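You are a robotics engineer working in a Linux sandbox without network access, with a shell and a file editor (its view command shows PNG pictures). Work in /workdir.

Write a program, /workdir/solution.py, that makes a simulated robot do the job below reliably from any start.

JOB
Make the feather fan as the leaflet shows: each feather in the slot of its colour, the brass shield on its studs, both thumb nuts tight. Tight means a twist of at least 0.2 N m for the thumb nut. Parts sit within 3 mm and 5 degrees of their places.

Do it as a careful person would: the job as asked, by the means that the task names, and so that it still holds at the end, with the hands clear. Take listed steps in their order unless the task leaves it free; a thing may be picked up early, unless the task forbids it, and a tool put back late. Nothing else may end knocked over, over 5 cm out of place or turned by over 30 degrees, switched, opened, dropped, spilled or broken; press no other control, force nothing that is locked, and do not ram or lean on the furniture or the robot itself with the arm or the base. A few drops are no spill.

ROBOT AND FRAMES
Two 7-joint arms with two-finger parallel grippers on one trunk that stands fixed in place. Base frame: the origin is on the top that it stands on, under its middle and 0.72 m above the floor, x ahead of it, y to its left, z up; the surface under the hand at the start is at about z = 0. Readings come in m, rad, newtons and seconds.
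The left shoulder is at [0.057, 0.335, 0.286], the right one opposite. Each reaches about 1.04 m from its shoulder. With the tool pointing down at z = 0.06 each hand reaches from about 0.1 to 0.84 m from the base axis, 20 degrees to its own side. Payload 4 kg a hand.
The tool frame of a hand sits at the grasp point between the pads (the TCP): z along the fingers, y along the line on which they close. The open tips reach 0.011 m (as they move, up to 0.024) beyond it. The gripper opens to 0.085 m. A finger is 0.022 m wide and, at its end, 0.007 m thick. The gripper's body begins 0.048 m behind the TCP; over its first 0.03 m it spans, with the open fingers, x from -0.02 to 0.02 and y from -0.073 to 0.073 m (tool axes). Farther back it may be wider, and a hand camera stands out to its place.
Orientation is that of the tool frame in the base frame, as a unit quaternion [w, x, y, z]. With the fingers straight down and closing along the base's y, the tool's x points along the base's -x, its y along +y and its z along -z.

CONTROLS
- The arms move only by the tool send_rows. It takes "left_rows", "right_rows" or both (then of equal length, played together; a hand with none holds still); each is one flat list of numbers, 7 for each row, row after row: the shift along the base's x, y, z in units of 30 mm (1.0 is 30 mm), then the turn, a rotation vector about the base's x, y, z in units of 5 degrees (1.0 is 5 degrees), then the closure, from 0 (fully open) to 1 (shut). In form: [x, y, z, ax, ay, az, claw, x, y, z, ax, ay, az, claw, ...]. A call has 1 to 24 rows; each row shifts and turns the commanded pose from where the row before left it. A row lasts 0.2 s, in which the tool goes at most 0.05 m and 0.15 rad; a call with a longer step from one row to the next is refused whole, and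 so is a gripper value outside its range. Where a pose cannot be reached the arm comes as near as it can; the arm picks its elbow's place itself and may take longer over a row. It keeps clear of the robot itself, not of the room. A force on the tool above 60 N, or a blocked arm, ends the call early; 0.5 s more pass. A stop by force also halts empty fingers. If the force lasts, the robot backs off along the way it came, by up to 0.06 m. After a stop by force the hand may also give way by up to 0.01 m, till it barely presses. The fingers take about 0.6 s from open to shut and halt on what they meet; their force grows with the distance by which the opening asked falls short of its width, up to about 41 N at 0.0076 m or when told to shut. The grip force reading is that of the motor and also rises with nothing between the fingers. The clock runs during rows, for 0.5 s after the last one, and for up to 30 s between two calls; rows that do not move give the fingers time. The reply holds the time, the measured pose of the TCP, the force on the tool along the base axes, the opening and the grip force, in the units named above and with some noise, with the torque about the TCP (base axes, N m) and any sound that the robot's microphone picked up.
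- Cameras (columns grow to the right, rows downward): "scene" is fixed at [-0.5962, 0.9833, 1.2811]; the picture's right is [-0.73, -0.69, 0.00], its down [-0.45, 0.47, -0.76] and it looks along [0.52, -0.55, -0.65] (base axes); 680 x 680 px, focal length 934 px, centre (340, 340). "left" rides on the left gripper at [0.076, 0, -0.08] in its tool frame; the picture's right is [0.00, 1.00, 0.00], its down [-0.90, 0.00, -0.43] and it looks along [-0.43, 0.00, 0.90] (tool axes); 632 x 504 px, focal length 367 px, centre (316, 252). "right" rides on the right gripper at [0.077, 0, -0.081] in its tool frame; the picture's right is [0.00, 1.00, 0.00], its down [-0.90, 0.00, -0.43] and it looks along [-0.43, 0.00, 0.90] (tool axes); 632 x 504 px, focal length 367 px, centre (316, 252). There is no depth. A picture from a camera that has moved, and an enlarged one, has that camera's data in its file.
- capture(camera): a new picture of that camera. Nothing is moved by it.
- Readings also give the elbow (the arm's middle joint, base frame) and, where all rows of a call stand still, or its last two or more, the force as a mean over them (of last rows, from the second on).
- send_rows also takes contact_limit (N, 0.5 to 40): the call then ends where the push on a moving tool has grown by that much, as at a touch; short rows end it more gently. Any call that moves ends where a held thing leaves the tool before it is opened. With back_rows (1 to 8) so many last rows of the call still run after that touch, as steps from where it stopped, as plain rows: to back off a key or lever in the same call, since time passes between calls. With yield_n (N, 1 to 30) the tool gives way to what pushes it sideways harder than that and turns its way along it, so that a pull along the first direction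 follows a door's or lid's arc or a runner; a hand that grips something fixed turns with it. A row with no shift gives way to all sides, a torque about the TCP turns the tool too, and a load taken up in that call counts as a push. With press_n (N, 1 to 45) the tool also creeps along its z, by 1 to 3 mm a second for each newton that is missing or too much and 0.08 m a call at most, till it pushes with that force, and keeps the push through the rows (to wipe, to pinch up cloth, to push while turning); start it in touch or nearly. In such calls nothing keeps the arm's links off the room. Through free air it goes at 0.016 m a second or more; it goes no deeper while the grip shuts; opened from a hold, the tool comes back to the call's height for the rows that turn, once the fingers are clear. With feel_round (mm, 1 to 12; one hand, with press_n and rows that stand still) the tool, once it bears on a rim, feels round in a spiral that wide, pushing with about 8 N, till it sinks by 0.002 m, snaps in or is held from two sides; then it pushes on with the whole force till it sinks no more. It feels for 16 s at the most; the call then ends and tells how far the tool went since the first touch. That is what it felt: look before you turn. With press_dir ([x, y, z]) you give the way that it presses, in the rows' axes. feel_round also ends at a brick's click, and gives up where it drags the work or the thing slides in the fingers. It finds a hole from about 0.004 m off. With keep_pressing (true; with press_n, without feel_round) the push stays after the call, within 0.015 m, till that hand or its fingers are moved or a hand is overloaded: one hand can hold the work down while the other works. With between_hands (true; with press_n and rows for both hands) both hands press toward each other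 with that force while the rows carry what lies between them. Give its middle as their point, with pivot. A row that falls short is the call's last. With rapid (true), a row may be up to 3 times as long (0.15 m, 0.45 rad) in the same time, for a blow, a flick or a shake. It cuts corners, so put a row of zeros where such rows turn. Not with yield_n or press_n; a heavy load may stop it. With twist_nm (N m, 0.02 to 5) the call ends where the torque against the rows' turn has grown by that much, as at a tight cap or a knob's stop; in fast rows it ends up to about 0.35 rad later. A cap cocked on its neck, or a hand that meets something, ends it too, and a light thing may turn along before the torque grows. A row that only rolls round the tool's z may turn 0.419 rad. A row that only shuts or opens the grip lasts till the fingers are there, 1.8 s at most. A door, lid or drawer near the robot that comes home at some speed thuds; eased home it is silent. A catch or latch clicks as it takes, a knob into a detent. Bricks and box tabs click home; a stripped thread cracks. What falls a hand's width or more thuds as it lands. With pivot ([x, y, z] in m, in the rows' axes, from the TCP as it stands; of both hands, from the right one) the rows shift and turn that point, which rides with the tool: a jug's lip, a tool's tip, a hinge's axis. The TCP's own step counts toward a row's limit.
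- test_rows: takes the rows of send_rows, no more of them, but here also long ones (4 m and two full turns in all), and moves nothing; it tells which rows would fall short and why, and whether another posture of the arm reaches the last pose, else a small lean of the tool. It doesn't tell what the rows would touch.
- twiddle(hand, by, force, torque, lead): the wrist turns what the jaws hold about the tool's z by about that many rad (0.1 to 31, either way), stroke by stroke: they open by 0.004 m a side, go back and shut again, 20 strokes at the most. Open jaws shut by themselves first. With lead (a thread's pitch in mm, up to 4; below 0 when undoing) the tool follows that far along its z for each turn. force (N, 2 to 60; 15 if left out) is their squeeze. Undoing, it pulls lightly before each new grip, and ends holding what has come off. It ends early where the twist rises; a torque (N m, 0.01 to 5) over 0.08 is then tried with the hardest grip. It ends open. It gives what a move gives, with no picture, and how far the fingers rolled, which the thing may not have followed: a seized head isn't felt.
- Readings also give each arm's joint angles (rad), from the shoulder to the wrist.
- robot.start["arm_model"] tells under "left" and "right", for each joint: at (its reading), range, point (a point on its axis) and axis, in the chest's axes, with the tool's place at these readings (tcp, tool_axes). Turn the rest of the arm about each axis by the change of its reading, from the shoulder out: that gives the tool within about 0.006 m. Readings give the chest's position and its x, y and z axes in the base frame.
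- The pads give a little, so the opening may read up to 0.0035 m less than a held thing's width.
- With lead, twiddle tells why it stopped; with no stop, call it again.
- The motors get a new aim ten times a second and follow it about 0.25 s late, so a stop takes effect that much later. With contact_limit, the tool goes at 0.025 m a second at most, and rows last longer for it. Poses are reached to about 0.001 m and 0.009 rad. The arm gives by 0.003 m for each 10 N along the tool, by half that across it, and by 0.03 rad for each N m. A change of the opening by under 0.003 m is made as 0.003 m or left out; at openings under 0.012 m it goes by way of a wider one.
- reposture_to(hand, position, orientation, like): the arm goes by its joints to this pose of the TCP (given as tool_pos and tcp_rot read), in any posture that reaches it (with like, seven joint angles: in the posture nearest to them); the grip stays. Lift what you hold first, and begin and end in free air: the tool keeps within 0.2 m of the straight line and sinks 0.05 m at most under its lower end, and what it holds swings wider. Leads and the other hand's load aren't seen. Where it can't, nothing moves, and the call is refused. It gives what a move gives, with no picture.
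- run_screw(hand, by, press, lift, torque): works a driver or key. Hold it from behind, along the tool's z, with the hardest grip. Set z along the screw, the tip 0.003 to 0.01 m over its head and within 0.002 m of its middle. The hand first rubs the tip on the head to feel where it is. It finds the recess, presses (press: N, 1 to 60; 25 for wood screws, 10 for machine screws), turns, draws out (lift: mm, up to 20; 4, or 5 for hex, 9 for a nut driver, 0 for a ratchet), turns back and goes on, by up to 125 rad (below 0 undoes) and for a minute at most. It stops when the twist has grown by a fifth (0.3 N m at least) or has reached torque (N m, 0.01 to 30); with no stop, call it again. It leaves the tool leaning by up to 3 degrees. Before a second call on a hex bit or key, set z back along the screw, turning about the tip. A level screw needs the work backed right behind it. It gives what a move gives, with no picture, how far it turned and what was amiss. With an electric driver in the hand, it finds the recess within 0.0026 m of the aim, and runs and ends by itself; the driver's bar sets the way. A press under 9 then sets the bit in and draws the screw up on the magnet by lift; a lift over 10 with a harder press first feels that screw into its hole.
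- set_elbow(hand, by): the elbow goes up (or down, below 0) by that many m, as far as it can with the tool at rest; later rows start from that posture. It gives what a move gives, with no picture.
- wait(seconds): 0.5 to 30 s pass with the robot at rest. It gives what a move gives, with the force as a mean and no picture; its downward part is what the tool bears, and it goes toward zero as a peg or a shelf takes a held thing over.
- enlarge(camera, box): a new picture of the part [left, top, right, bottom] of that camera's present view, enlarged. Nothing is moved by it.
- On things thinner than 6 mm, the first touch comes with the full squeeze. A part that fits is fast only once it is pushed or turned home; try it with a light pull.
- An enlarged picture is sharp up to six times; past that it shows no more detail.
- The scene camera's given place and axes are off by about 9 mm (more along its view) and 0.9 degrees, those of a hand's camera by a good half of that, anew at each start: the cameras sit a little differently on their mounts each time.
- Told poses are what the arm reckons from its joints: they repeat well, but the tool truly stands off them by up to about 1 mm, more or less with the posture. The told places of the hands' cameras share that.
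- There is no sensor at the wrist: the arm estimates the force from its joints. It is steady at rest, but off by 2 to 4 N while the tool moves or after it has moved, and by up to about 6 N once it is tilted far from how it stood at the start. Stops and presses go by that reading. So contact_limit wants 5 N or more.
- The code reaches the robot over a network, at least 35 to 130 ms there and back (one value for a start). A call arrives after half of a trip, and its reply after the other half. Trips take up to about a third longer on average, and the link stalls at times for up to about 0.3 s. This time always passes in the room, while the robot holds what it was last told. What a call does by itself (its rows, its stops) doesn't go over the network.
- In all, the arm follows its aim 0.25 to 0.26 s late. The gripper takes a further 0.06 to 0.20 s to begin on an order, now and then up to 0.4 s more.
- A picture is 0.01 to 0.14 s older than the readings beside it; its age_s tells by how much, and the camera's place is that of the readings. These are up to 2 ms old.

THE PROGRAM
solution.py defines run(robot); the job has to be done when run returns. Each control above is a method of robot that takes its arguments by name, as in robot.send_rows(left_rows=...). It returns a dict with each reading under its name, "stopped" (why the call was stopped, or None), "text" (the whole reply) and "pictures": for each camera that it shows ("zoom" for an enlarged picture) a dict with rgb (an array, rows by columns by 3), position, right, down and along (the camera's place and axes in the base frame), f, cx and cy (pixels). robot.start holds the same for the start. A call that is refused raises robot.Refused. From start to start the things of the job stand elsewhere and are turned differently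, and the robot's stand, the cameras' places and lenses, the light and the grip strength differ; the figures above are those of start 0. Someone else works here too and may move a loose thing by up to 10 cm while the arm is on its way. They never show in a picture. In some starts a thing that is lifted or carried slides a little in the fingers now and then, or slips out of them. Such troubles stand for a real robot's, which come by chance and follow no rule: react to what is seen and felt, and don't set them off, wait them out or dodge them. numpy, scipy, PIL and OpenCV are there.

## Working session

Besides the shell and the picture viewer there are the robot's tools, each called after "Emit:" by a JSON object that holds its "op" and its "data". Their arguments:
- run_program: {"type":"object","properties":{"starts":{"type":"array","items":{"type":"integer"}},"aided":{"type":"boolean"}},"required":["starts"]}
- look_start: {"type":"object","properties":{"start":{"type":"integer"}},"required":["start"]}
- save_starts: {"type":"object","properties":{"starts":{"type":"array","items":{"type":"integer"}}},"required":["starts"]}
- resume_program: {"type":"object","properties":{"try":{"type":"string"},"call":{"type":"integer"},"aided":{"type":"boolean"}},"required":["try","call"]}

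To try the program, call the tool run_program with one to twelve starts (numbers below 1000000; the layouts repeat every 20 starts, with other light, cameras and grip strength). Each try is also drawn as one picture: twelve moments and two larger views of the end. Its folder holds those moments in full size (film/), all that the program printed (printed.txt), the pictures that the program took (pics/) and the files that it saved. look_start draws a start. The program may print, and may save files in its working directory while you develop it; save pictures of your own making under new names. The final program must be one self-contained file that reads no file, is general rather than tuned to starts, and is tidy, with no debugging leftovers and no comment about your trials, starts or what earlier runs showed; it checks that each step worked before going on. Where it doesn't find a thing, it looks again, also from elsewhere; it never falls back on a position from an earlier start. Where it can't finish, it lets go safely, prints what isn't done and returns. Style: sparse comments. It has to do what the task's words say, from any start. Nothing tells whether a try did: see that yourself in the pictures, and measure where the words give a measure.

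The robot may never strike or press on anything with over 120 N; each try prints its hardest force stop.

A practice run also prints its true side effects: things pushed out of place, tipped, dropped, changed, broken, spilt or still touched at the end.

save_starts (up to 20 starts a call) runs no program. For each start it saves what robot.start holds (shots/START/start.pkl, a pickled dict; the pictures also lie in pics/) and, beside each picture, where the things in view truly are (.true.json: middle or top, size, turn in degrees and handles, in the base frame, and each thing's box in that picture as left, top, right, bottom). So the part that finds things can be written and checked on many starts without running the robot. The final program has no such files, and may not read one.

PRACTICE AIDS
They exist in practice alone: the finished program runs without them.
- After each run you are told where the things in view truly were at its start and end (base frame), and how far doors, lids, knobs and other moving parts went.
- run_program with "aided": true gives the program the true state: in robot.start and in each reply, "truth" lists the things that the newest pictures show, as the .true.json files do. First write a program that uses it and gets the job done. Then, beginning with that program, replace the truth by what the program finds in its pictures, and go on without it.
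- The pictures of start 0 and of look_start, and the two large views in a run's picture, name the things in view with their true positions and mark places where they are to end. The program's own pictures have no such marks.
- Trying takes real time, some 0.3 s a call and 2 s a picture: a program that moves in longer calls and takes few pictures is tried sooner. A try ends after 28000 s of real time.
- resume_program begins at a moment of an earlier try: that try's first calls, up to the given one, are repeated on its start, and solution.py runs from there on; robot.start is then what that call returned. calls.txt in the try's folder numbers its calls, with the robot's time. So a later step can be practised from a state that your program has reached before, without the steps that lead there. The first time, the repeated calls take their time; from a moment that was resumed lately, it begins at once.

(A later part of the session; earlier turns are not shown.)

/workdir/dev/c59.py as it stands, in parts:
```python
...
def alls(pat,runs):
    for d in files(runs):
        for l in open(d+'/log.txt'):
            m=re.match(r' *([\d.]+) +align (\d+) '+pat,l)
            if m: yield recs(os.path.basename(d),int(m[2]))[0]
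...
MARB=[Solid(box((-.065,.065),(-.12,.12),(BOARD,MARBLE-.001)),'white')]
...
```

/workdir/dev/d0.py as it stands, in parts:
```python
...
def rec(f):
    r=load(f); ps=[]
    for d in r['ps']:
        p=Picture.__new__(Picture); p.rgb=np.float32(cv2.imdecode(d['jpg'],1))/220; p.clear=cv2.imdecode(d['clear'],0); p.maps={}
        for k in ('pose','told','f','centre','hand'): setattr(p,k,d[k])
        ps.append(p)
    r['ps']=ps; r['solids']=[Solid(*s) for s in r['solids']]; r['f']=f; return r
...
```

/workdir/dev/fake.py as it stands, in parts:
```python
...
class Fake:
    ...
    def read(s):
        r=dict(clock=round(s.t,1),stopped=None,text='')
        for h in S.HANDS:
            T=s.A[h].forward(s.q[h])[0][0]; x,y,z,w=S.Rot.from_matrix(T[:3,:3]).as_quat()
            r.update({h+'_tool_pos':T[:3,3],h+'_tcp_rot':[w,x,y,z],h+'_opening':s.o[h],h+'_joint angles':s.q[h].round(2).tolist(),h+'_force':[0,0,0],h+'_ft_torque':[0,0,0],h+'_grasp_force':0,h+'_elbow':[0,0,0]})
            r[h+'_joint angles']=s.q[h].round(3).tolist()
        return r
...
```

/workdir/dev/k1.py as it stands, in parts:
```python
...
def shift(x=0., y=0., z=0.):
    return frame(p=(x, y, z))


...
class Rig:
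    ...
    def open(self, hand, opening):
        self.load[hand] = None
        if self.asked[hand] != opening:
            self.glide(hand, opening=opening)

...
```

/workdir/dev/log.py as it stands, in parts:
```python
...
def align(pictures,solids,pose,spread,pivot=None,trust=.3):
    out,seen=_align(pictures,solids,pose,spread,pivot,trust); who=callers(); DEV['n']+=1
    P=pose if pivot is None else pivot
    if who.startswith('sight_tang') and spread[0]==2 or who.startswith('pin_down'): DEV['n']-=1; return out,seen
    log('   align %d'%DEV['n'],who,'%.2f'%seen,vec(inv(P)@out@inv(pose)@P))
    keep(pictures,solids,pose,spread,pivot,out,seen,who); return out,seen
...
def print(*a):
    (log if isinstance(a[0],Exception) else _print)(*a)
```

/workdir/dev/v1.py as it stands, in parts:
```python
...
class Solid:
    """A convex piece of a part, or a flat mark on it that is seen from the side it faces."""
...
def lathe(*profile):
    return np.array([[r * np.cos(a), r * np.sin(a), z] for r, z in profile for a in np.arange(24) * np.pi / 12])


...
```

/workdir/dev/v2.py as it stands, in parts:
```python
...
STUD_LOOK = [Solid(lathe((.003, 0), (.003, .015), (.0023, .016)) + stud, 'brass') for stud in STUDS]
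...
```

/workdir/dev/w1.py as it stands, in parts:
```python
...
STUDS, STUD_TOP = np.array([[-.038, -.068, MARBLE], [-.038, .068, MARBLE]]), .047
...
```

View /workdir/pics/m.png

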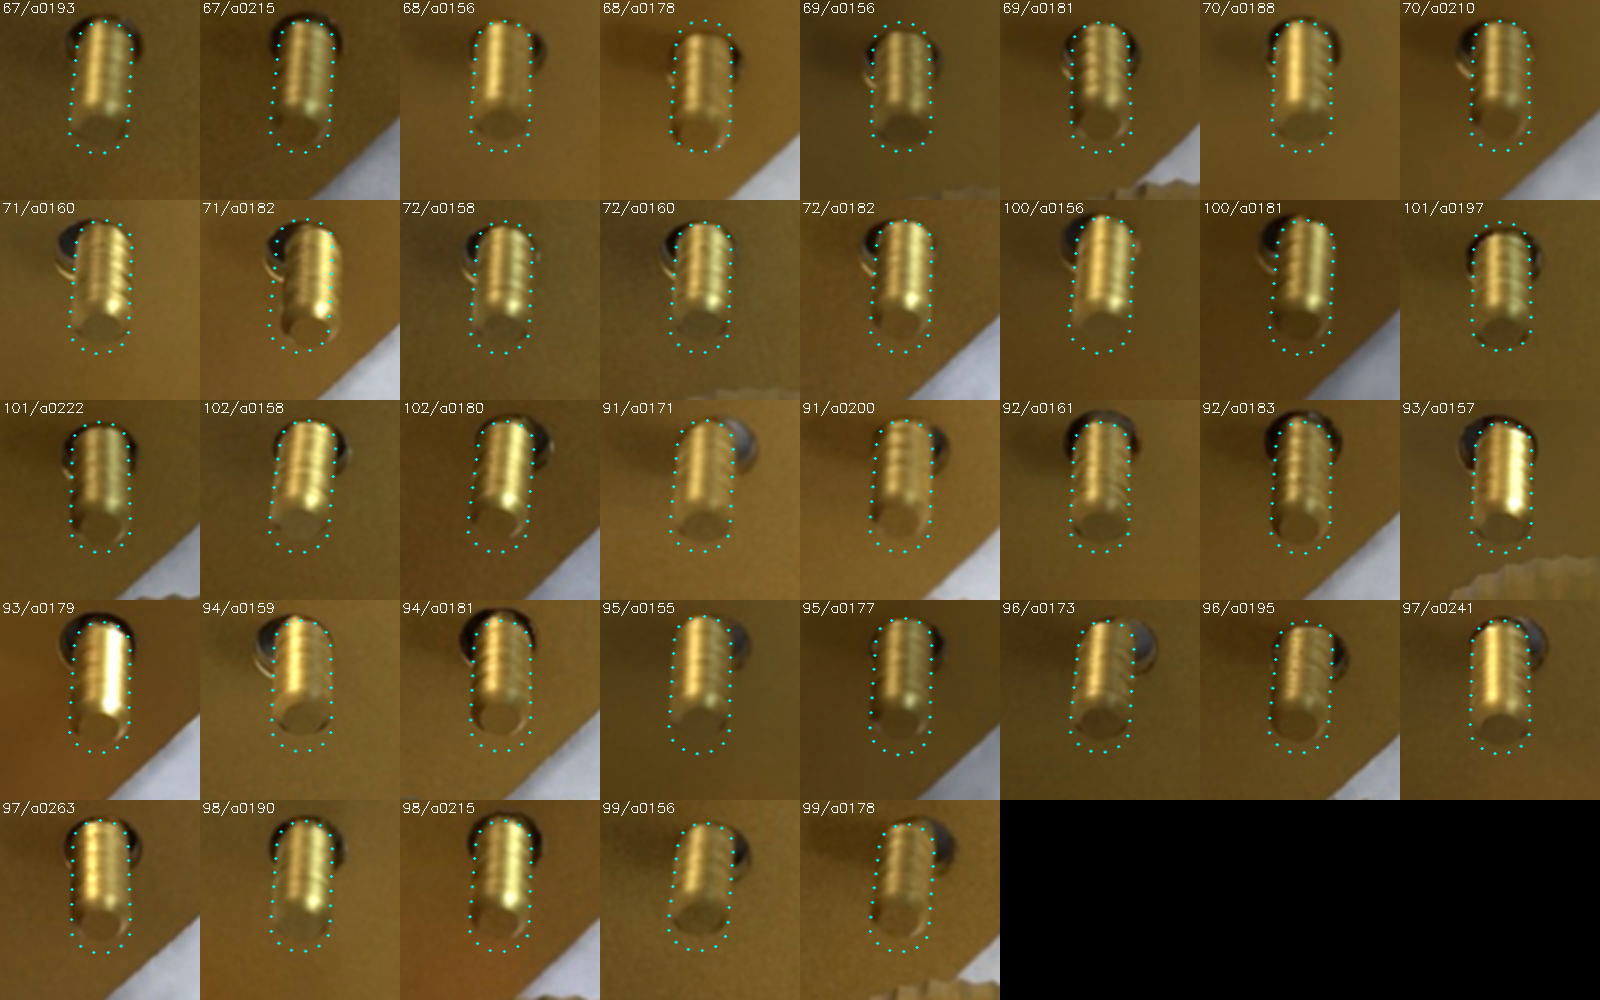

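```bash
cd /workdir/dev; cat c59.py; echo ------; cat c58.py; echo -----; cat d0.py; echo ----; cat log.py; cat e24.py; cat start.py; cat modes.py
```

```text
exec(open('d0.py').read())
import re
def alls(pat,runs):
    for d in files(runs):
        for l in open(d+'/log.txt'):
            m=re.match(r' *([\d.]+) +align (\d+) '+pat,l)
            if m: yield recs(os.path.basename(d),int(m[2]))[0]
SEATED=[Solid(apply(SHIELD_SEAT,s.points),s.paint,s.facing) for s in SHIELD_LOOK]
MARB=[Solid(box((-.065,.065),(-.12,.12),(BOARD,MARBLE-.001)),'white')]
if __name__=='__main__':
  out=[]
  for r in alls('sight_studs<start_nut','02[57]_*'):
    n=int(r['solids'][0].points[:,1].mean()>0); stud=shift(*STUDS[n]); ps=r['ps']; P=r['pose']
    res=[]
    for dx,dy in ((0,0),(2,0),(-2,0),(0,2),(0,-2)):
        Q=shift(dx/1000,dy/1000)@P
        a,sa=align(ps,MARB+[STUD_LOOK[n]],Q,(2.5,2.5,.3,0,0,.7),Q@stud)
        b,sb=align(ps,[STUD_LOOK[n]]*2,a,(.6,.6,.3,0,0,0),a@stud)
        res.append(((a@stud)[:2,3]-(P@stud)[:2,3],(b@stud)[:2,3]-(P@stud)[:2,3],sa,sb,a,b))
    A=np.array([x[0] for x in res])*1000; B=np.array([x[1] for x in res])*1000
    print(r['f'][23:-4],n,'old %.2f'%r['seen'],((r['out']@stud-P@stud)[:2,3]*1000).round(1),'A %.2f'%res[0][2],A[0].round(1),'sc %.1f'%np.ptp(A,axis=0).max(),'B %.2f'%res[0][3],B[0].round(1),'sc %.1f'%np.ptp(B,axis=0).max())
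    r['out']=res[0][4]; r['solids']=[STUD_LOOK[n]]; r['A']=res[0][4]; out.append(r)
  ims=[]
  for r in out:
    p=r['ps'][0]; im=np.clip(p.rgb*255*1.3,0,255).astype(np.uint8); c=p.project(apply(r['out'],r['solids'][0].points.mean(0))).astype(int)
    im=cv2.resize(cv2.getRectSubPix(im,(100,100),tuple(map(float,c))),None,fx=2,fy=2,interpolation=cv2.INTER_CUBIC)
    for u in p.project(p.outline(r['solids'],r['out'])[0]): cv2.circle(im,tuple((((u-c+49.5)*2+.5)*16).astype(int)),14,(0,255,255),-1,cv2.LINE_AA,4)
    cv2.putText(im,r['f'][23:-4].replace('tart',''),(2,12),0,.45,(255,255,255),1); ims.append(im)
  while len(ims)%8: ims.append(ims[0]*0)
  cv2.imwrite('/workdir/pics/m.png',np.vstack([np.hstack(ims[i:i+8]) for i in range(0,len(ims),8)])[...,::-1])

  rs=[dict(r,solids=MARB+r['solids']) for r in out[22:28]]; im0=cv2.imread('/workdir/pics/m.png'); show(rs,3,.8); im1=cv2.imread('/workdir/pics/m.png'); cv2.imwrite('/workdir/pics/m2.png',im1); cv2.imwrite('/workdir/pics/m.png',im0)
------
exec(open('d0.py').read())
import re
def alls(pat,runs):
    for d in files(runs):
        for l in open(d+'/log.txt'):
            m=re.match(r' *([\d.]+) +align (\d+) '+pat,l)
            if m: yield recs(os.path.basename(d),int(m[2]))[0]
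SEATED=[Solid(apply(SHIELD_SEAT,s.points),s.paint,s.facing) for s in SHIELD_LOOK]
if __name__=='__main__':
  out=[]
  for r in alls('sight_studs<start_nut','02[57]_*'):
    n=int(r['solids'][0].points[:,1].mean()>0); stud=shift(*STUDS[n]); ps=r['ps']; P=r['pose']
    res=[]
    for dx,dy in ((0,0),(2,0),(-2,0),(0,2),(0,-2)):
        Q=shift(dx/1000,dy/1000)@P
        a,sa=align(ps,SEATED+[STUD_LOOK[n]],Q,(3,3,.3,0,0,1.5),Q@stud)
        b,sb=align(ps,[STUD_LOOK[n]]*2+SEATED[3+n:4+n],a,(.6,.6,.3,0,0,0),a@stud)
        res.append(((a@stud)[:2,3]-(P@stud)[:2,3],(b@stud)[:2,3]-(P@stud)[:2,3],sa,sb,a,b))
    A=np.array([x[0] for x in res])*1000; B=np.array([x[1] for x in res])*1000
    print(r['f'][14:],n,'old %.2f'%r['seen'],((r['out']@stud-P@stud)[:2,3]*1000).round(1),'A %.2f'%res[0][2],A[0].round(1),'sc %.1f'%np.ptp(A,axis=0).max(),'B %.2f'%res[0][3],B[0].round(1),'sc %.1f'%np.ptp(B,axis=0).max())
    r['out']=res[0][5]; r['solids']=[STUD_LOOK[n]]; r['A']=res[0][4]; out.append(r)
  ims=[]
  for r in out:
    p=r['ps'][0]; im=np.clip(p.rgb*255*1.3,0,255).astype(np.uint8); c=p.project(apply(r['out'],r['solids'][0].points.mean(0))).astype(int)
    im=cv2.resize(cv2.getRectSubPix(im,(100,100),tuple(map(float,c))),None,fx=2,fy=2,interpolation=cv2.INTER_CUBIC)
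    for u in p.project(p.outline(r['solids'],r['out'])[0]): cv2.circle(im,tuple((((u-c+49.5)*2+.5)*16).astype(int)),14,(0,255,255),-1,cv2.LINE_AA,4)
    cv2.putText(im,r['f'][23:-4].replace('tart',''),(2,12),0,.45,(255,255,255),1); ims.append(im)
  while len(ims)%8: ims.append(ims[0]*0)
  cv2.imwrite('/workdir/pics/m.png',np.vstack([np.hstack(ims[i:i+8]) for i in range(0,len(ims),8)])[...,::-1])
-----
import os; os.environ['OMP_NUM_THREADS']='1';os.environ['OPENBLAS_NUM_THREADS']='1'
import pickle,glob,sys,time
def use(*fs):
    for f in fs: exec(compile(open('/workdir/dev/'+f).read(),f,'exec'),globals())
use('k1.py','w1.py')
np.set_printoptions(precision=3,suppress=True,linewidth=200)
def load(f): return pickle.load(open(f,'rb'))
def files(p): return sorted(glob.glob('/workdir/runs/'+p))
def montage(ims,cols,sc=1):
    ims=[cv2.resize(i,(int(632*sc),int(504*sc)),interpolation=cv2.INTER_AREA) for i in ims]
    while len(ims)%cols: ims.append(ims[0]*0)
    cv2.imwrite('/workdir/pics/m.png',np.vstack([np.hstack(ims[i:i+cols]) for i in range(0,len(ims),cols)])[...,::-1])
use('v1.py','v2.py')
from functools import cache
@cache
def cast_of(d,h):
    fs=sorted(glob.glob(d+'/shot_*survey_'+h+'.pkl')) or sorted(glob.glob(d+'/shot_*lying*.pkl'))
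    return colour_cast(load(fs[0])['pic']['rgb'])
def pic(f,mount=np.eye(4)):
    s=load(f); h=s['cam']; T=s['tool'][h]
    p=Picture(s['pic'],h,mount,cast_of(os.path.dirname(f),h)).hide(fingers(s['opening'][h]),T); p.s=s; p.tool=T; return p
def draw(p,solids,pose,col=(0,255,255),im=None,gain=1.4):
    im=np.clip(p.rgb*255*gain,0,255).astype(np.uint8) if im is None else im
    for u in p.project(p.outline(solids,pose)[0]): cv2.circle(im,tuple((u*16).astype(int)),20,col,-1,cv2.LINE_AA,4)
    return im
def vec(T): return np.r_[T[:3,3]*1000,np.degrees(Rot.from_matrix(T[:3,:3]).as_rotvec())]
def rec(f):
    r=load(f); ps=[]
    for d in r['ps']:
        p=Picture.__new__(Picture); p.rgb=np.float32(cv2.imdecode(d['jpg'],1))/220; p.clear=cv2.imdecode(d['clear'],0); p.maps={}
        for k in ('pose','told','f','centre','hand'): setattr(p,k,d[k])
        ps.append(p)
    r['ps']=ps; r['solids']=[Solid(*s) for s in r['solids']]; r['f']=f; return r
def show(rs,cols=4,sc=.6,gain=1.1):
    ims=[]
    for r in rs:
        for p in r['ps'][:3]:
            im=np.clip(p.rgb*255*gain*(.55+.45*p.clear[...,None]),0,255).astype(np.uint8)
            im=draw(p,r['solids'],r['out'],im=im); cv2.putText(im,'%s %s %.2f'%(r['f'][20:].replace('.pkl','').replace('tart',''),r['who'][:14],r['seen']),(4,22),0,.7,(255,255,0),2); ims.append(im)
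    montage(ims,cols,sc)
def recs(run,*ns): return [rec('/workdir/runs/%s/a%04d.pkl'%(run,n)) for n in ns]
import json
def survey_pics(run):
    """the six survey pictures of a run, with the mounts from its log"""
    import re
    line=[l for l in open('/workdir/runs/%s/log.txt'%run) if 'SURVEY' in l][0]
    ms=[np.array([float(v) for v in a.split(',')]) for a in re.findall(r'array\(\[([^\]]*)\]\)',line)[:2]]
    M={h:nudge(np.r_[m[:3]/1000,np.radians(m[3:])]) for h,m in zip(HANDS,ms)}; ps=[]; cast={}
    for f in [f for f in files(run+'/pics/*.png') if '000_' not in f][:6]:
        d=json.load(open(f[:-3]+'json')); d['rgb']=cv2.imread(f)[...,::-1]; h=f[:-4].split('_')[-1]
        cast.setdefault(h,colour_cast(d['rgb'])); p=Picture(d,h,M[h],cast[h]); p.hide(fingers(.085),p.told@inv(CAMERA)); ps.append(p)
    return ps
def hsv_at(p,pts):
    i=p.pixels(pts); ok=p.clear[i]>0
    if ok.sum()<len(pts)/2: return None
    return np.median(cv2.cvtColor(p.rgb[i][ok][None],cv2.COLOR_RGB2HSV)[0],0).round(2).tolist()
def zoomed(p,solids,pose,gain=1.1):
    im=np.clip(p.rgb*255*gain*(.55+.45*p.clear[...,None]),0,255).astype(np.uint8)
    return draw(p,solids,pose,im=im) if solids else im
----


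# ======== dev only
import pickle, time, sys, os, traceback
np.set_printoptions(precision=1, suppress=True, linewidth=220)
LOG=open('log.txt','w',buffering=1); T0=time.time(); DEV=dict(n=0,truth=[],job=None,calls=0)
def clock(): return DEV['job'].rig.state['clock'] if DEV['job'] else 0
import builtins
def log(*a): builtins.print('%6.1f'%clock(),*a,file=LOG)
def vec(T): return np.r_[T[:3,3]*1000,np.degrees(Rot.from_matrix(T[:3,:3]).as_rotvec())]
def callers():
    f=sys._getframe(2); out=[]
    while f and len(out)<2:
        if not f.f_code.co_name.startswith(('<','w_')): out.append(f.f_code.co_name)
        f=f.f_back
    return '<'.join(out)
_align=align
def align(pictures,solids,pose,spread,pivot=None,trust=.3):
    out,seen=_align(pictures,solids,pose,spread,pivot,trust); who=callers(); DEV['n']+=1
    P=pose if pivot is None else pivot
    if who.startswith('sight_tang') and spread[0]==2 or who.startswith('pin_down'): DEV['n']-=1; return out,seen
    log('   align %d'%DEV['n'],who,'%.2f'%seen,vec(inv(P)@out@inv(pose)@P))
    keep(pictures,solids,pose,spread,pivot,out,seen,who); return out,seen
def keep(pictures,solids,pose,spread,pivot,out,seen,who):
    ps=[dict(jpg=cv2.imencode('.jpg',np.uint8(np.clip(p.rgb*220,0,255)),[1,96])[1],clear=cv2.imencode('.png',p.clear)[1],pose=p.pose,told=p.told,f=p.f,centre=p.centre,hand=p.hand) for p in pictures]
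    pickle.dump(dict(ps=ps,solids=[(s.points,s.paint,s.facing) for s in solids],pose=pose,spread=spread,pivot=pivot,out=out,seen=seen,who=who,truth=DEV['truth']),open('a%04d.pkl'%DEV['n'],'wb'))
_pin=pin_down
def pin_down(pictures,probes,solids,starts,spread):
    out,seen=_pin(pictures,probes,solids,starts,spread); DEV['n']+=1; who=callers(); log('   align %d'%DEV['n'],who,'%.2f'%seen,vec(out)); keep(pictures,solids,starts[0],spread,None,out,seen,who); return out,seen
_search=search
def search(pictures,probes,poses,spread,n):
    r=_search(pictures,probes,poses,spread,n); callers().startswith('pin_down') or log('   search',callers(),probes[0][1],[('%.2f'%s,*vec(T)[:3].round().astype(int).tolist()) for s,T in r]); return r
_share=share
def share(pictures,points,paint):
    r=_share(pictures,points,paint)
    if np.ndim(r)==0: log('   share %.2f'%r,paint)
    return r
class Spy:
    def __init__(s,r): s.r=r; s.start=r.start; s.Refused=r.Refused
    def __getattr__(s,name):
        def w_call(**k):
            DEV['calls']+=1
            try: r=getattr(s.r,name)(**k)
            except s.r.Refused as e:
                log('   REFUSED',name,e,np.round(k.get('like',0),2).tolist(),DEV['job'].rig.joints(k['hand']).round(2).tolist() if 'hand' in k else ''); raise
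            if r.get('pictures') and r.get('truth'): DEV['truth']=r['truth']
            if r.get('stopped'):
                h=k.get('hand') or ('left' if 'left_rows' in k else 'right')
                log('   stop',{a:b for a,b in k.items() if a in('contact_limit','twist_nm','feel_round')},r['stopped'][:18 if 'contact_limit' in k else 90],'F',r[h+'_force'],'o',r[h+'_opening'])
            return r
        return w_call
def wrap(cls,name,before=None,after=None):
    f=getattr(cls,name)
    def w_f(self,*a,**k):
        if before: before(self,*a,**k)
        try: r=f(self,*a,**k)
        except Mishap as e:
            if not getattr(e,'told',0): e.told=1; log('MISHAP',name,e,[self.rig.opening(h) for h in HANDS] if hasattr(self,'rig') else '')
            raise
        if after: after(self,r,*a,**k)
        return r
    setattr(cls,name,w_f)
def where(s): return s.angle if s.colour else (s.pose[:2,3]*1000).round().tolist()
def off_truth(colour,T):
    c=apply(T,[0,0,(LENGTH[colour]-TANG)/2]); ts=[t for t in DEV['truth'] if t['name']==colour+' feather']
    if not ts: return 'unseen'
    t=min(ts,key=lambda t:norm(t['centre']-c)); return 'true-est %s yaw %s tilt %s'%(T[:3,:3].T@(t['centre']-c)*1000,t.get('yaw'),t.get('tilt'))
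def gr(G): z=G[:3,2]; return int(round(np.degrees(np.arctan2(z[1],z[0])))),int(round(np.degrees(np.arccos(-z[2]))))
wrap(Job,'transfer',lambda j,s,t,h,g:log('##',s.holds,where(s),'->',where(t),h,gr(g),'call',DEV['calls'],'real %d'%(time.time()-T0)))
wrap(Job,'sight_socket',None,lambda j,r,h,c,s:log('   held',off_truth(c,j.held(h)),'o',j.rig.opening(h)))
wrap(Job,'insert',None,lambda j,r,h,c,s:log('   IN u=%.1f'%((inv(r)@j.held(h))[2,3]*1000)))
wrap(Job,'deliver',None,lambda j,r,h,c,s,g:log('   DONE',off_truth(c,s.pose)))
wrap(Job,'survey',None,lambda j,r:log('SURVEY foot',vec(j.foot),[vec(j.cameras.mount[h]) for h in HANDS],[(s.holds,*where(s)) for s in j.holes],vec(j.holes[0].pose),{k:[vec(T) for T in v] for k,v in j.loose.items()}))
wrap(Job,'examine',None,lambda j,r,c,p,s:log('   examined',None if r is None else (vec(r),off_truth(c,r))))
wrap(Rig,'seize',None,lambda g,r,h,c,p,G:log('   seized',h,gr(inv(g.load[h].pose)),g.opening(h),g.state[h+'_grasp_force']))
wrap(Job,'fetch',None,lambda j,r,k,*a:log('   fetched',k.name,r[0],gr(r[1]),j.rig.opening(r[0])))
wrap(Job,'sight_nut',None,lambda j,r,h,a:log('   nut gap %.1f'%(r*1000),[(t['centre'],t.get('yaw'),t.get('tilt')) for t in DEV['truth'] if 'nut' in t['name'] and norm(t['centre'][:2]-a[:2,3])<.03]))
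wrap(Job,'feel_round',None,lambda j,r,h:log('   felt',vec(j.held(h))))
wrap(Job,'rock',lambda j,h,s:log('   rock from %.1f'%((inv(s)@j.held(h))[2,3]*1000)),lambda j,r,h,s:log('   rocked to %.1f'%((inv(s)@j.held(h))[2,3]*1000),j.rig.state[h+'_force']))
for nm in 'recover pick_up push redraw let_go set_down follow_foot follow_board shelve fit_shield start_nut tighten fill'.split():
    wrap(Job,nm,lambda j,*a,nm=nm:log('#',nm,'call',DEV['calls'],'real %d'%(time.time()-T0)))
wrap(Job,'adopt',None,lambda j,r,*a:log('   adopt',r))
wrap(Job,'release',None,lambda j,r,h,*a:log('   released',j.rig.asked[h]))
for nm in 'draw sight_racked sight_seated go'.split(): wrap(Job,nm)
_route=Rig.route
def w_route(self,hand,goal,world):
    r=_route(self,hand,goal,world)
    if self.load[hand] or r is None:
        qs=None if r is None else np.vstack([self.joints(hand),r])
        if r is None: log('   route',hand,None); return r
        P=np.vstack([self.arms[hand].forward(np.linspace(a,b,12))[0][:,:3,3] for a,b in zip(qs,qs[1:])])
        log('   route',hand,len(r),'%.2f m'%norm(np.diff(P,axis=0),axis=1).sum(),'%.1f rad'%np.abs(np.diff(qs,axis=0)).max(1).sum(),'x %.2f-%.2f z<%.2f'%(P[:,0].min(),P[:,0].max(),P[:,2].max()),'q6 %.1f %.1f'%(qs[0,5],qs[-1,5]))
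    return r
Rig.route=w_route
_init=Job.__init__
def w_init(self,robot): _init(self,robot); DEV['job']=self
Job.__init__=w_init
_run=run
def final(robot):
    j=DEV['job']; truth={}
    for cam in ('scene',)+HANDS:
        for t in robot.capture(camera=cam).get('truth') or []: truth[t['name'],tuple(t['centre'])]=t
    DEV['truth']=list(truth.values())
    for s in j.slots: log('END',s.angle,s.colour,off_truth(s.colour,s.pose))
    log('END',[(t['name'],t['centre'],t.get('yaw'),t.get('tilt')) for t in truth.values() if 'feather' not in t['name'] or 'leaflet' in t['name']])
def run(robot):
    log(os.getcwd()); robot=Spy(robot)
    try: (globals().get('experiment') or _run)(robot); final(robot)
    except Exception: log(traceback.format_exc()); print(traceback.format_exc()[-400:])
    log('real %d'%(time.time()-T0))
_print=print
def print(*a):
    (log if isinstance(a[0],Exception) else _print)(*a)
RNG=np.random.default_rng(START); DROP=dict(p=0,at=None,last=False,left=99)
_travel=Rig.travel; _rep=Rig.reposture; _route2=Rig.route
def d_route(self,hand,goal,world):
    r=_route2(self,hand,goal,world); who='deliver' if any(f.name=='deliver' for f in traceback.extract_stack()) else ''
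    if r is not None and self.load[hand] and DROP['left']>0 and self.load[hand].width>.01 and not DROP.get('calm') and RNG.random()<DROP['p']:
        qs=np.vstack([self.joints(hand),r]); Q=np.vstack([np.linspace(a,b,20)[1:] for a,b in zip(qs,qs[1:])]); P=self.arms[hand].forward(Q)[0][:,:3,3]
        s=np.r_[0,np.cumsum(norm(np.diff(P,axis=0),axis=1))]; k=int(np.searchsorted(s,RNG.uniform(-.1,1.1)*s[-1]).clip(0,len(s)-1))
        if MODE=='lane':
            ks=np.nonzero((np.abs(P[:,1])>.2)&(P[:,0]>.27)&(P[:,0]<.41))[0]
            if not len(ks) or who!='deliver': return r
            k=int(RNG.choice(ks))
        DROP['left']-=1; DROP['at']=Q[k]; return list(r[:k//19])+[Q[k]]
    return r
def d_rep(self,hand,q,splits=2):
    ok=_rep(self,hand,q,splits)
    if DROP['at'] is not None and q is not None and np.allclose(q,DROP['at']):
        DROP['at']=None; DROP['calm']=True; log('@@ FORCED DROP at',vec(self.pose(hand)@self.load[hand].pose))
        self.robot.send_rows(**{hand+'_rows':[0,0,0,0,0,0,.5]}); r=self.robot.send_rows(**{hand+'_rows':[0,0,0,0,0,0,.5]*4+[0,0,0,0,0,0,1]})
        self.take_in(r)
    return ok
Rig.route=d_route; Rig.reposture=d_rep
def calm(*a): DROP['calm']=False
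wrap(Job,'transfer',calm); wrap(Job,'fetch',None,calm)
def odd(j,r):
    truth={}
    for cam in ('scene',)+HANDS:
        for t in j.rig.robot.capture(camera=cam).get('truth') or []: truth[t['name'],tuple(t['centre'])]=t
    known=[apply(s.feather_pose(),[0,0,(LENGTH[s.holds]-TANG)/2]) for s in j.standing()]
    log('   ODD',[(t['name'],t['centre'],t.get('yaw'),t.get('tilt')) for t in truth.values() if ('feather' in t['name'] and 'leaf' not in t['name'] and min([norm(k-t['centre']) for k in known]+[1])>.012) or (MODE=='brass' and t['name'] in('brass shield','thumb nut')) or ('marble' in t['name'] and norm(np.array(t['centre'][:2])-[.31,.085])>.002)])
wrap(Job,'follow_foot',None,odd)
MODE=MODES.get(START,'natural')
class TooLong(BaseException): pass
_take=Rig.take_in
def d_take(self,reply):
    if reply['clock']>LIMIT: raise TooLong()
    _take(self,reply)
Rig.take_in=d_take
def experiment(robot):
  try:
    if MODE=='natural': return _run(robot)
    job=Job(robot); ok=job.persist(job.survey)
    if MODE in('feathers','lane'):
        DROP.update(p=.3 if MODE=='feathers' else .45); ok=ok and job.persist(job.fill,job.rows[0]) and job.persist(job.fill,job.rows[1])
    else:
        for slot in job.slots: slot.holds=slot.colour
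        for step,p in (((job.fit_shield,),.45),((job.start_nut,0),1),((job.start_nut,1),1)):
            DROP.update(p=p,left=2); ok=ok and job.persist(*step)
    job.persist(job.withdraw); print(MODE,'ok',ok)
  except TooLong: print(MODE,'too long')
START=int(os.getcwd().split('_start')[-1]) if '_start' in os.getcwd() else 0
LIMIT=2600; MODES={}
```

View /workdir/pics/m2.png

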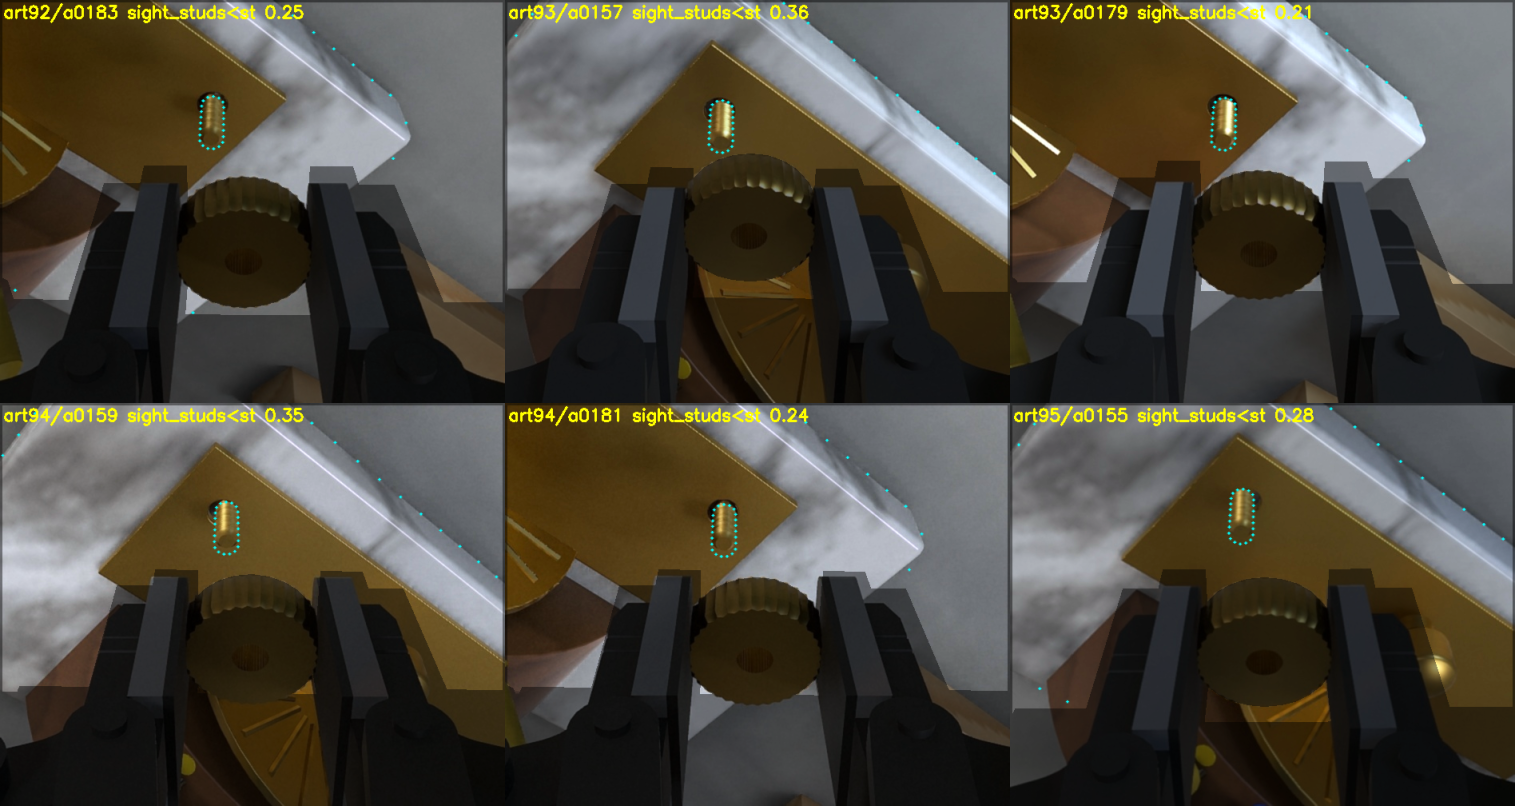

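```bash
cd /workdir; ls runs | tail -40; grep -h -A14 "# start_nut" runs/027_*start93/log.txt | cut -c1-220 | head -70
```

```text
024_start63
024_start64
024_start65
024_start66
025_start67
025_start68
025_start69
025_start70
025_start71
025_start72
025_start73
025_start74
025_start75
025_start76
025_start77
025_start78
026_start79
026_start80
026_start81
026_start82
026_start83
026_start84
026_start85
026_start86
026_start87
026_start88
026_start89
026_start90
027_start100
027_start101
027_start102
027_start91
027_start92
027_start93
027_start94
027_start95
027_start96
027_start97
027_start98
027_start99
 693.2 # start_nut call 353 real 1984
 715.3    align 154 fetch<start_nut 0.40 [-0.3 -2.3 -0.8 -0.2  0.2  0.2]
 719.3    align 155 fetch<start_nut 0.48 [ 1.5 -0.  -0.7  0.1  0.5  0.1]
 723.1    seized right (14, 8) 0.0248 36.7
 725.6    fetched thumb nut right (15, 8) 0.0248
 725.6    route right 1 0.21 m 0.7 rad x 0.24-0.26 z<0.11 q6 0.9 0.5
 728.2    align 156 refit<start_nut 0.45 [ 2.9 -1.5  2.3 -0.4  2.   0. ]
 728.2    align 157 sight_studs<start_nut 0.36 [ 0.6 -0.4  0.   0.   0.   0.1]
 729.8    stop {'contact_limit': 6} stopped in row 5 ( F [-2.1, -0.2, 3.3] o 0.0248
 731.5    stop {'feel_round': 4} stopped in row 2 (right hand): it sank and bears again, or is held from two sides; the com F [-0.4, 0.7, 2.5] o 0.0248
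 740.0    felt [271.9  14.9  54.2   1.2  -1.5  25. ]
 742.6    align 158 sight_nut<start_nut 0.11 [-0.2 -0.   0.1  0.   0.   0. ]
 742.6    align 159 sight_nut<start_nut 0.30 [0.4 0.9 4.4 0.  0.  0. ]
 742.6    align 160 sight_nut<start_nut 0.28 [0.1 0.3 1.9 0.  0.  0. ]
 742.6    nut gap 7.4 [([0.272, 0.017, 0.046], -68.0, 0)]
--
 948.1 # start_nut call 451 real 2780
 953.9    align 176 fetch<start_nut 0.51 [ 0.8 -1.8 -1.  -0.4  0.2 -0.2]
 958.0    align 177 fetch<start_nut 0.47 [ 1.2  0.3 -0.1 -0.2  0.1 -0. ]
 962.1    seized right (60, 8) 0.0252 36.4
 964.8    fetched thumb nut right (60, 8) 0.0252
 964.8    route right 1 0.14 m 0.5 rad x 0.24-0.26 z<0.11 q6 1.0 0.7
 966.8    align 178 refit<start_nut 0.52 [ 0.1 -0.4  0.1 -0.2  0.8 -0. ]
 966.8    align 179 sight_studs<start_nut 0.21 [-1.2  0.6 -0.   0.   0.   0.1]
 968.3    stop {'contact_limit': 6} stopped in row 7 ( F [-1.1, 0.1, 2.7] o 0.0252
 983.7    felt [259.4 169.3  52.5  -0.1  -0.5 -17.6]
 986.4    align 180 sight_nut<start_nut 0.20 [-0.6  0.6 -0.2  0.   0.   0. ]
 986.4    align 181 sight_nut<start_nut 0.20 [-0.5  0.3 -3.   0.   0.   0. ]
 986.4    align 182 sight_nut<start_nut 0.21 [-0.6  0.2 -5.8  0.   0.   0. ]
 986.4    nut gap 0.2 [([0.259, 0.172, 0.039], -103.0, 15)]
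 986.4 # tighten call 469 real 2897
```

```bash
cd /workdir/dev; cat > c60.py <<'EOF'
exec(open('c59.py').read().split("if __name__")[0])
rows=[]
for r in alls('sight_studs<start_nut','02[57]_*'):
    n=int(r['solids'][0].points[:,1].mean()>0); stud=shift(*STUDS[n]); ps=r['ps']; P=r['pose']
    k=int(r['f'][-8:-4]); nx=rec(r['f'][:-8]+'%04d.pkl'%(k+1))
    if not nx['who'].startswith('sight_nut'): continue
    felt=nx['pose'][:2,3]
    a,sa=align(ps,MARB+[STUD_LOOK[n]],P,(2.5,2.5,.3,0,0,.7),P@stud)
    SH=[Solid(lathe((.003,.002),(.003,.014),(.0023,.015))+STUDS[n],'brass')]
    b,sb=align(ps,MARB+SH*2,P,(2,2,.3,0,0,.3),P@stud)
    e=lambda T:((T@stud)[:2,3]-felt)*1000
    rows.append(np.r_[n,e(P),e(r['out']),e(a),e(b)])
    print(r['f'][23:-4],rows[-1].round(1),'%.2f %.2f %.2f'%(r['seen'],sa,sb))
R=np.array(rows); R=R[np.abs(R[:,1:3]).max(1)<8]
for n in (0,1): print(n,R[R[:,0]==n].mean(0).round(2),R[R[:,0]==n].std(0).round(2))
EOF
python c60.py; grep -c felt /workdir/runs/02[57]_*/log.txt | tr '\n' ' ' | sed 's#/workdir/runs/##g; s#/log.txt##g'
```

```text
67/a0193 [0.  0.6 0.3 1.2 0.5 2.1 1.1 1.  0.4] 0.37 0.39 0.40
67/a0215 [ 1.  -1.2 -0.2 -0.2 -0.8  0.7 -0.4 -0.4 -1. ] 0.33 0.37 0.39
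68/a0156 [ 0.  -0.  -0.4  0.3  0.1  1.6  1.   1.   0.5] 0.32 0.38 0.45
68/a0178 [ 1.  -1.  -0.3 -0.6 -0.3  0.2  0.2  0.5  0.4] 0.28 0.30 0.42
69/a0156 [ 0.  -0.7 -0.2 -0.6 -0.3  1.   0.9  1.   1. ] 0.23 0.35 0.49
69/a0181 [ 1.  -2.1 -0.5 -1.3 -1.   0.3  0.5 -0.5 -0.2] 0.28 0.36 0.43
70/a0188 [ 0.  -0.4  0.   0.3  0.1  1.2  0.7  0.8  0.5] 0.33 0.40 0.41
70/a0210 [ 1.  -0.8  0.2 -0.1  0.2  1.2  1.2  0.5  0.6] 0.26 0.32 0.41
71/a0160 [0.  0.6 0.2 0.9 0.3 1.9 0.9 1.8 0.8] 0.29 0.37 0.39
71/a0182 [ 1.  -0.9 -0.1  0.  -0.1  1.4 -0.5  0.6  0.2] 0.29 0.37 0.35
72/a0160 [ 0.   3.1 -1.   3.1 -1.4  3.   1.5  2.   0.8] 0.17 0.36 0.36
72/a0182 [ 1.   0.1 -2.  -0.3 -2.1  1.2  0.7  0.2 -0.1] 0.19 0.33 0.42
100/a0156 [ 0.   0.1 -0.1  0.1 -0.3  1.6  0.5  0.6  0. ] 0.26 0.39 0.37
100/a0181 [ 1.  -0.3 -0.9 -0.3 -1.2  1.3 -0.2  0.2 -0.9] 0.27 0.32 0.36
101/a0197 [ 0.  -0.4 -0.1  0.2 -0.1  0.4  0.1  0.7  0.3] 0.38 0.40 0.50
101/a0222 [ 1.  -1.4  0.2 -0.5 -0.4  0.7  0.6  0.1  0.2] 0.29 0.37 0.48
102/a0158 [ 0.  -0.3  0.2  0.   0.3  2.   1.6  0.9  0.8] 0.32 0.42 0.42
102/a0180 [ 1.  -0.6  0.3 -0.3  0.2  1.   1.2 -0.1  0.5] 0.28 0.37 0.38
91/a0171 [ 0.  -0.6 -0.  -0.5 -0.   0.5  0.5  0.   0.3] 0.32 0.37 0.38
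91/a0200 [ 1.   0.7 -1.2  0.  -0.1  1.5  1.   0.5  0.3] 0.30 0.34 0.42
92/a0161 [ 0.  -0.2  1.1  0.3  0.4  1.2  1.2  0.9  0.9] 0.37 0.42 0.44
92/a0183 [ 1.  -2.1  1.4 -0.9  1.2  0.8  0.9 -0.2  0.2] 0.25 0.37 0.42
93/a0157 [ 0.  -0.2  1.2  0.5  0.8  1.3  1.4  1.1  1.2] 0.36 0.49 0.50
93/a0179 [  1.   11.1 -17.2   9.9 -16.6  14.5 -17.1  14.4 -17.3] 0.21 0.40 0.39
94/a0159 [ 0.  -0.1  0.  -0.7 -0.5  0.7  0.7 -0.3 -0. ] 0.35 0.44 0.42
94/a0181 [ 1.  -1.4  0.7 -0.9  0.7  0.9  0.8 -0.1  0. ] 0.24 0.33 0.44
95/a0155 [ 0.  -0.2 -0.2 -0.  -0.   1.7  1.2  0.7  0.5] 0.28 0.38 0.40
95/a0177 [ 1.  -0.7 -0.2 -0.4 -0.6  1.5  0.8  0.5  0.1] 0.26 0.31 0.36
96/a0173 [0.  0.4 0.6 0.7 0.5 2.  1.4 1.3 0.8] 0.37 0.37 0.46
96/a0195 [ 1.  -1.3  0.7 -0.1  0.2  1.2  1.1  0.6  0.7] 0.32 0.30 0.42
97/a0241 [ 0.   0.7 -0.8  0.8  0.2  1.7  0.9  1.6  0.8] 0.36 0.40 0.42
97/a0263 [ 1.   0.6 -1.5 -0.1 -0.3  2.   1.5  1.   0.6] 0.24 0.33 0.41
98/a0190 [ 0.  -0.8  0.6 -0.   0.2  0.9  0.9  0.6  0.6] 0.33 0.42 0.45
98/a0215 [ 1.  -0.8  0.2 -0.4  0.   1.   1.1  0.2  0.5] 0.29 0.36 0.35
99/a0156 [0.  0.6 0.7 0.7 0.2 2.2 1.3 1.4 0.7] 0.37 0.37 0.46
99/a0178 [ 1.  -1.1 -0.1  0.  -0.6  1.6  0.5  0.6 -0.2] 0.29 0.35 0.41
0 [0.   0.13 0.11 0.41 0.06 1.51 0.99 0.95 0.6 ] [0.   0.86 0.56 0.82 0.46 0.64 0.38 0.54 0.32]
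1 [ 1.   -0.85 -0.2  -0.38 -0.28  1.09  0.65  0.24  0.1 ] [0.   0.76 0.83 0.37 0.73 0.46 0.55 0.39 0.48]
025_start67:2 025_start68:2 025_start69:1 025_start70:0 025_start71:2 025_start72:3 025_start73:0 025_start74:0 025_start75:0 025_start76:0 025_start77:0 025_start78:0 027_start100:2 027_start101:0 027_start102:2 027_start91:0 027_start92:2 027_start93:2 027_start94:1 027_start95:1 027_start96:2 027_start97:2 027_start98:1 027_start99:1 
```

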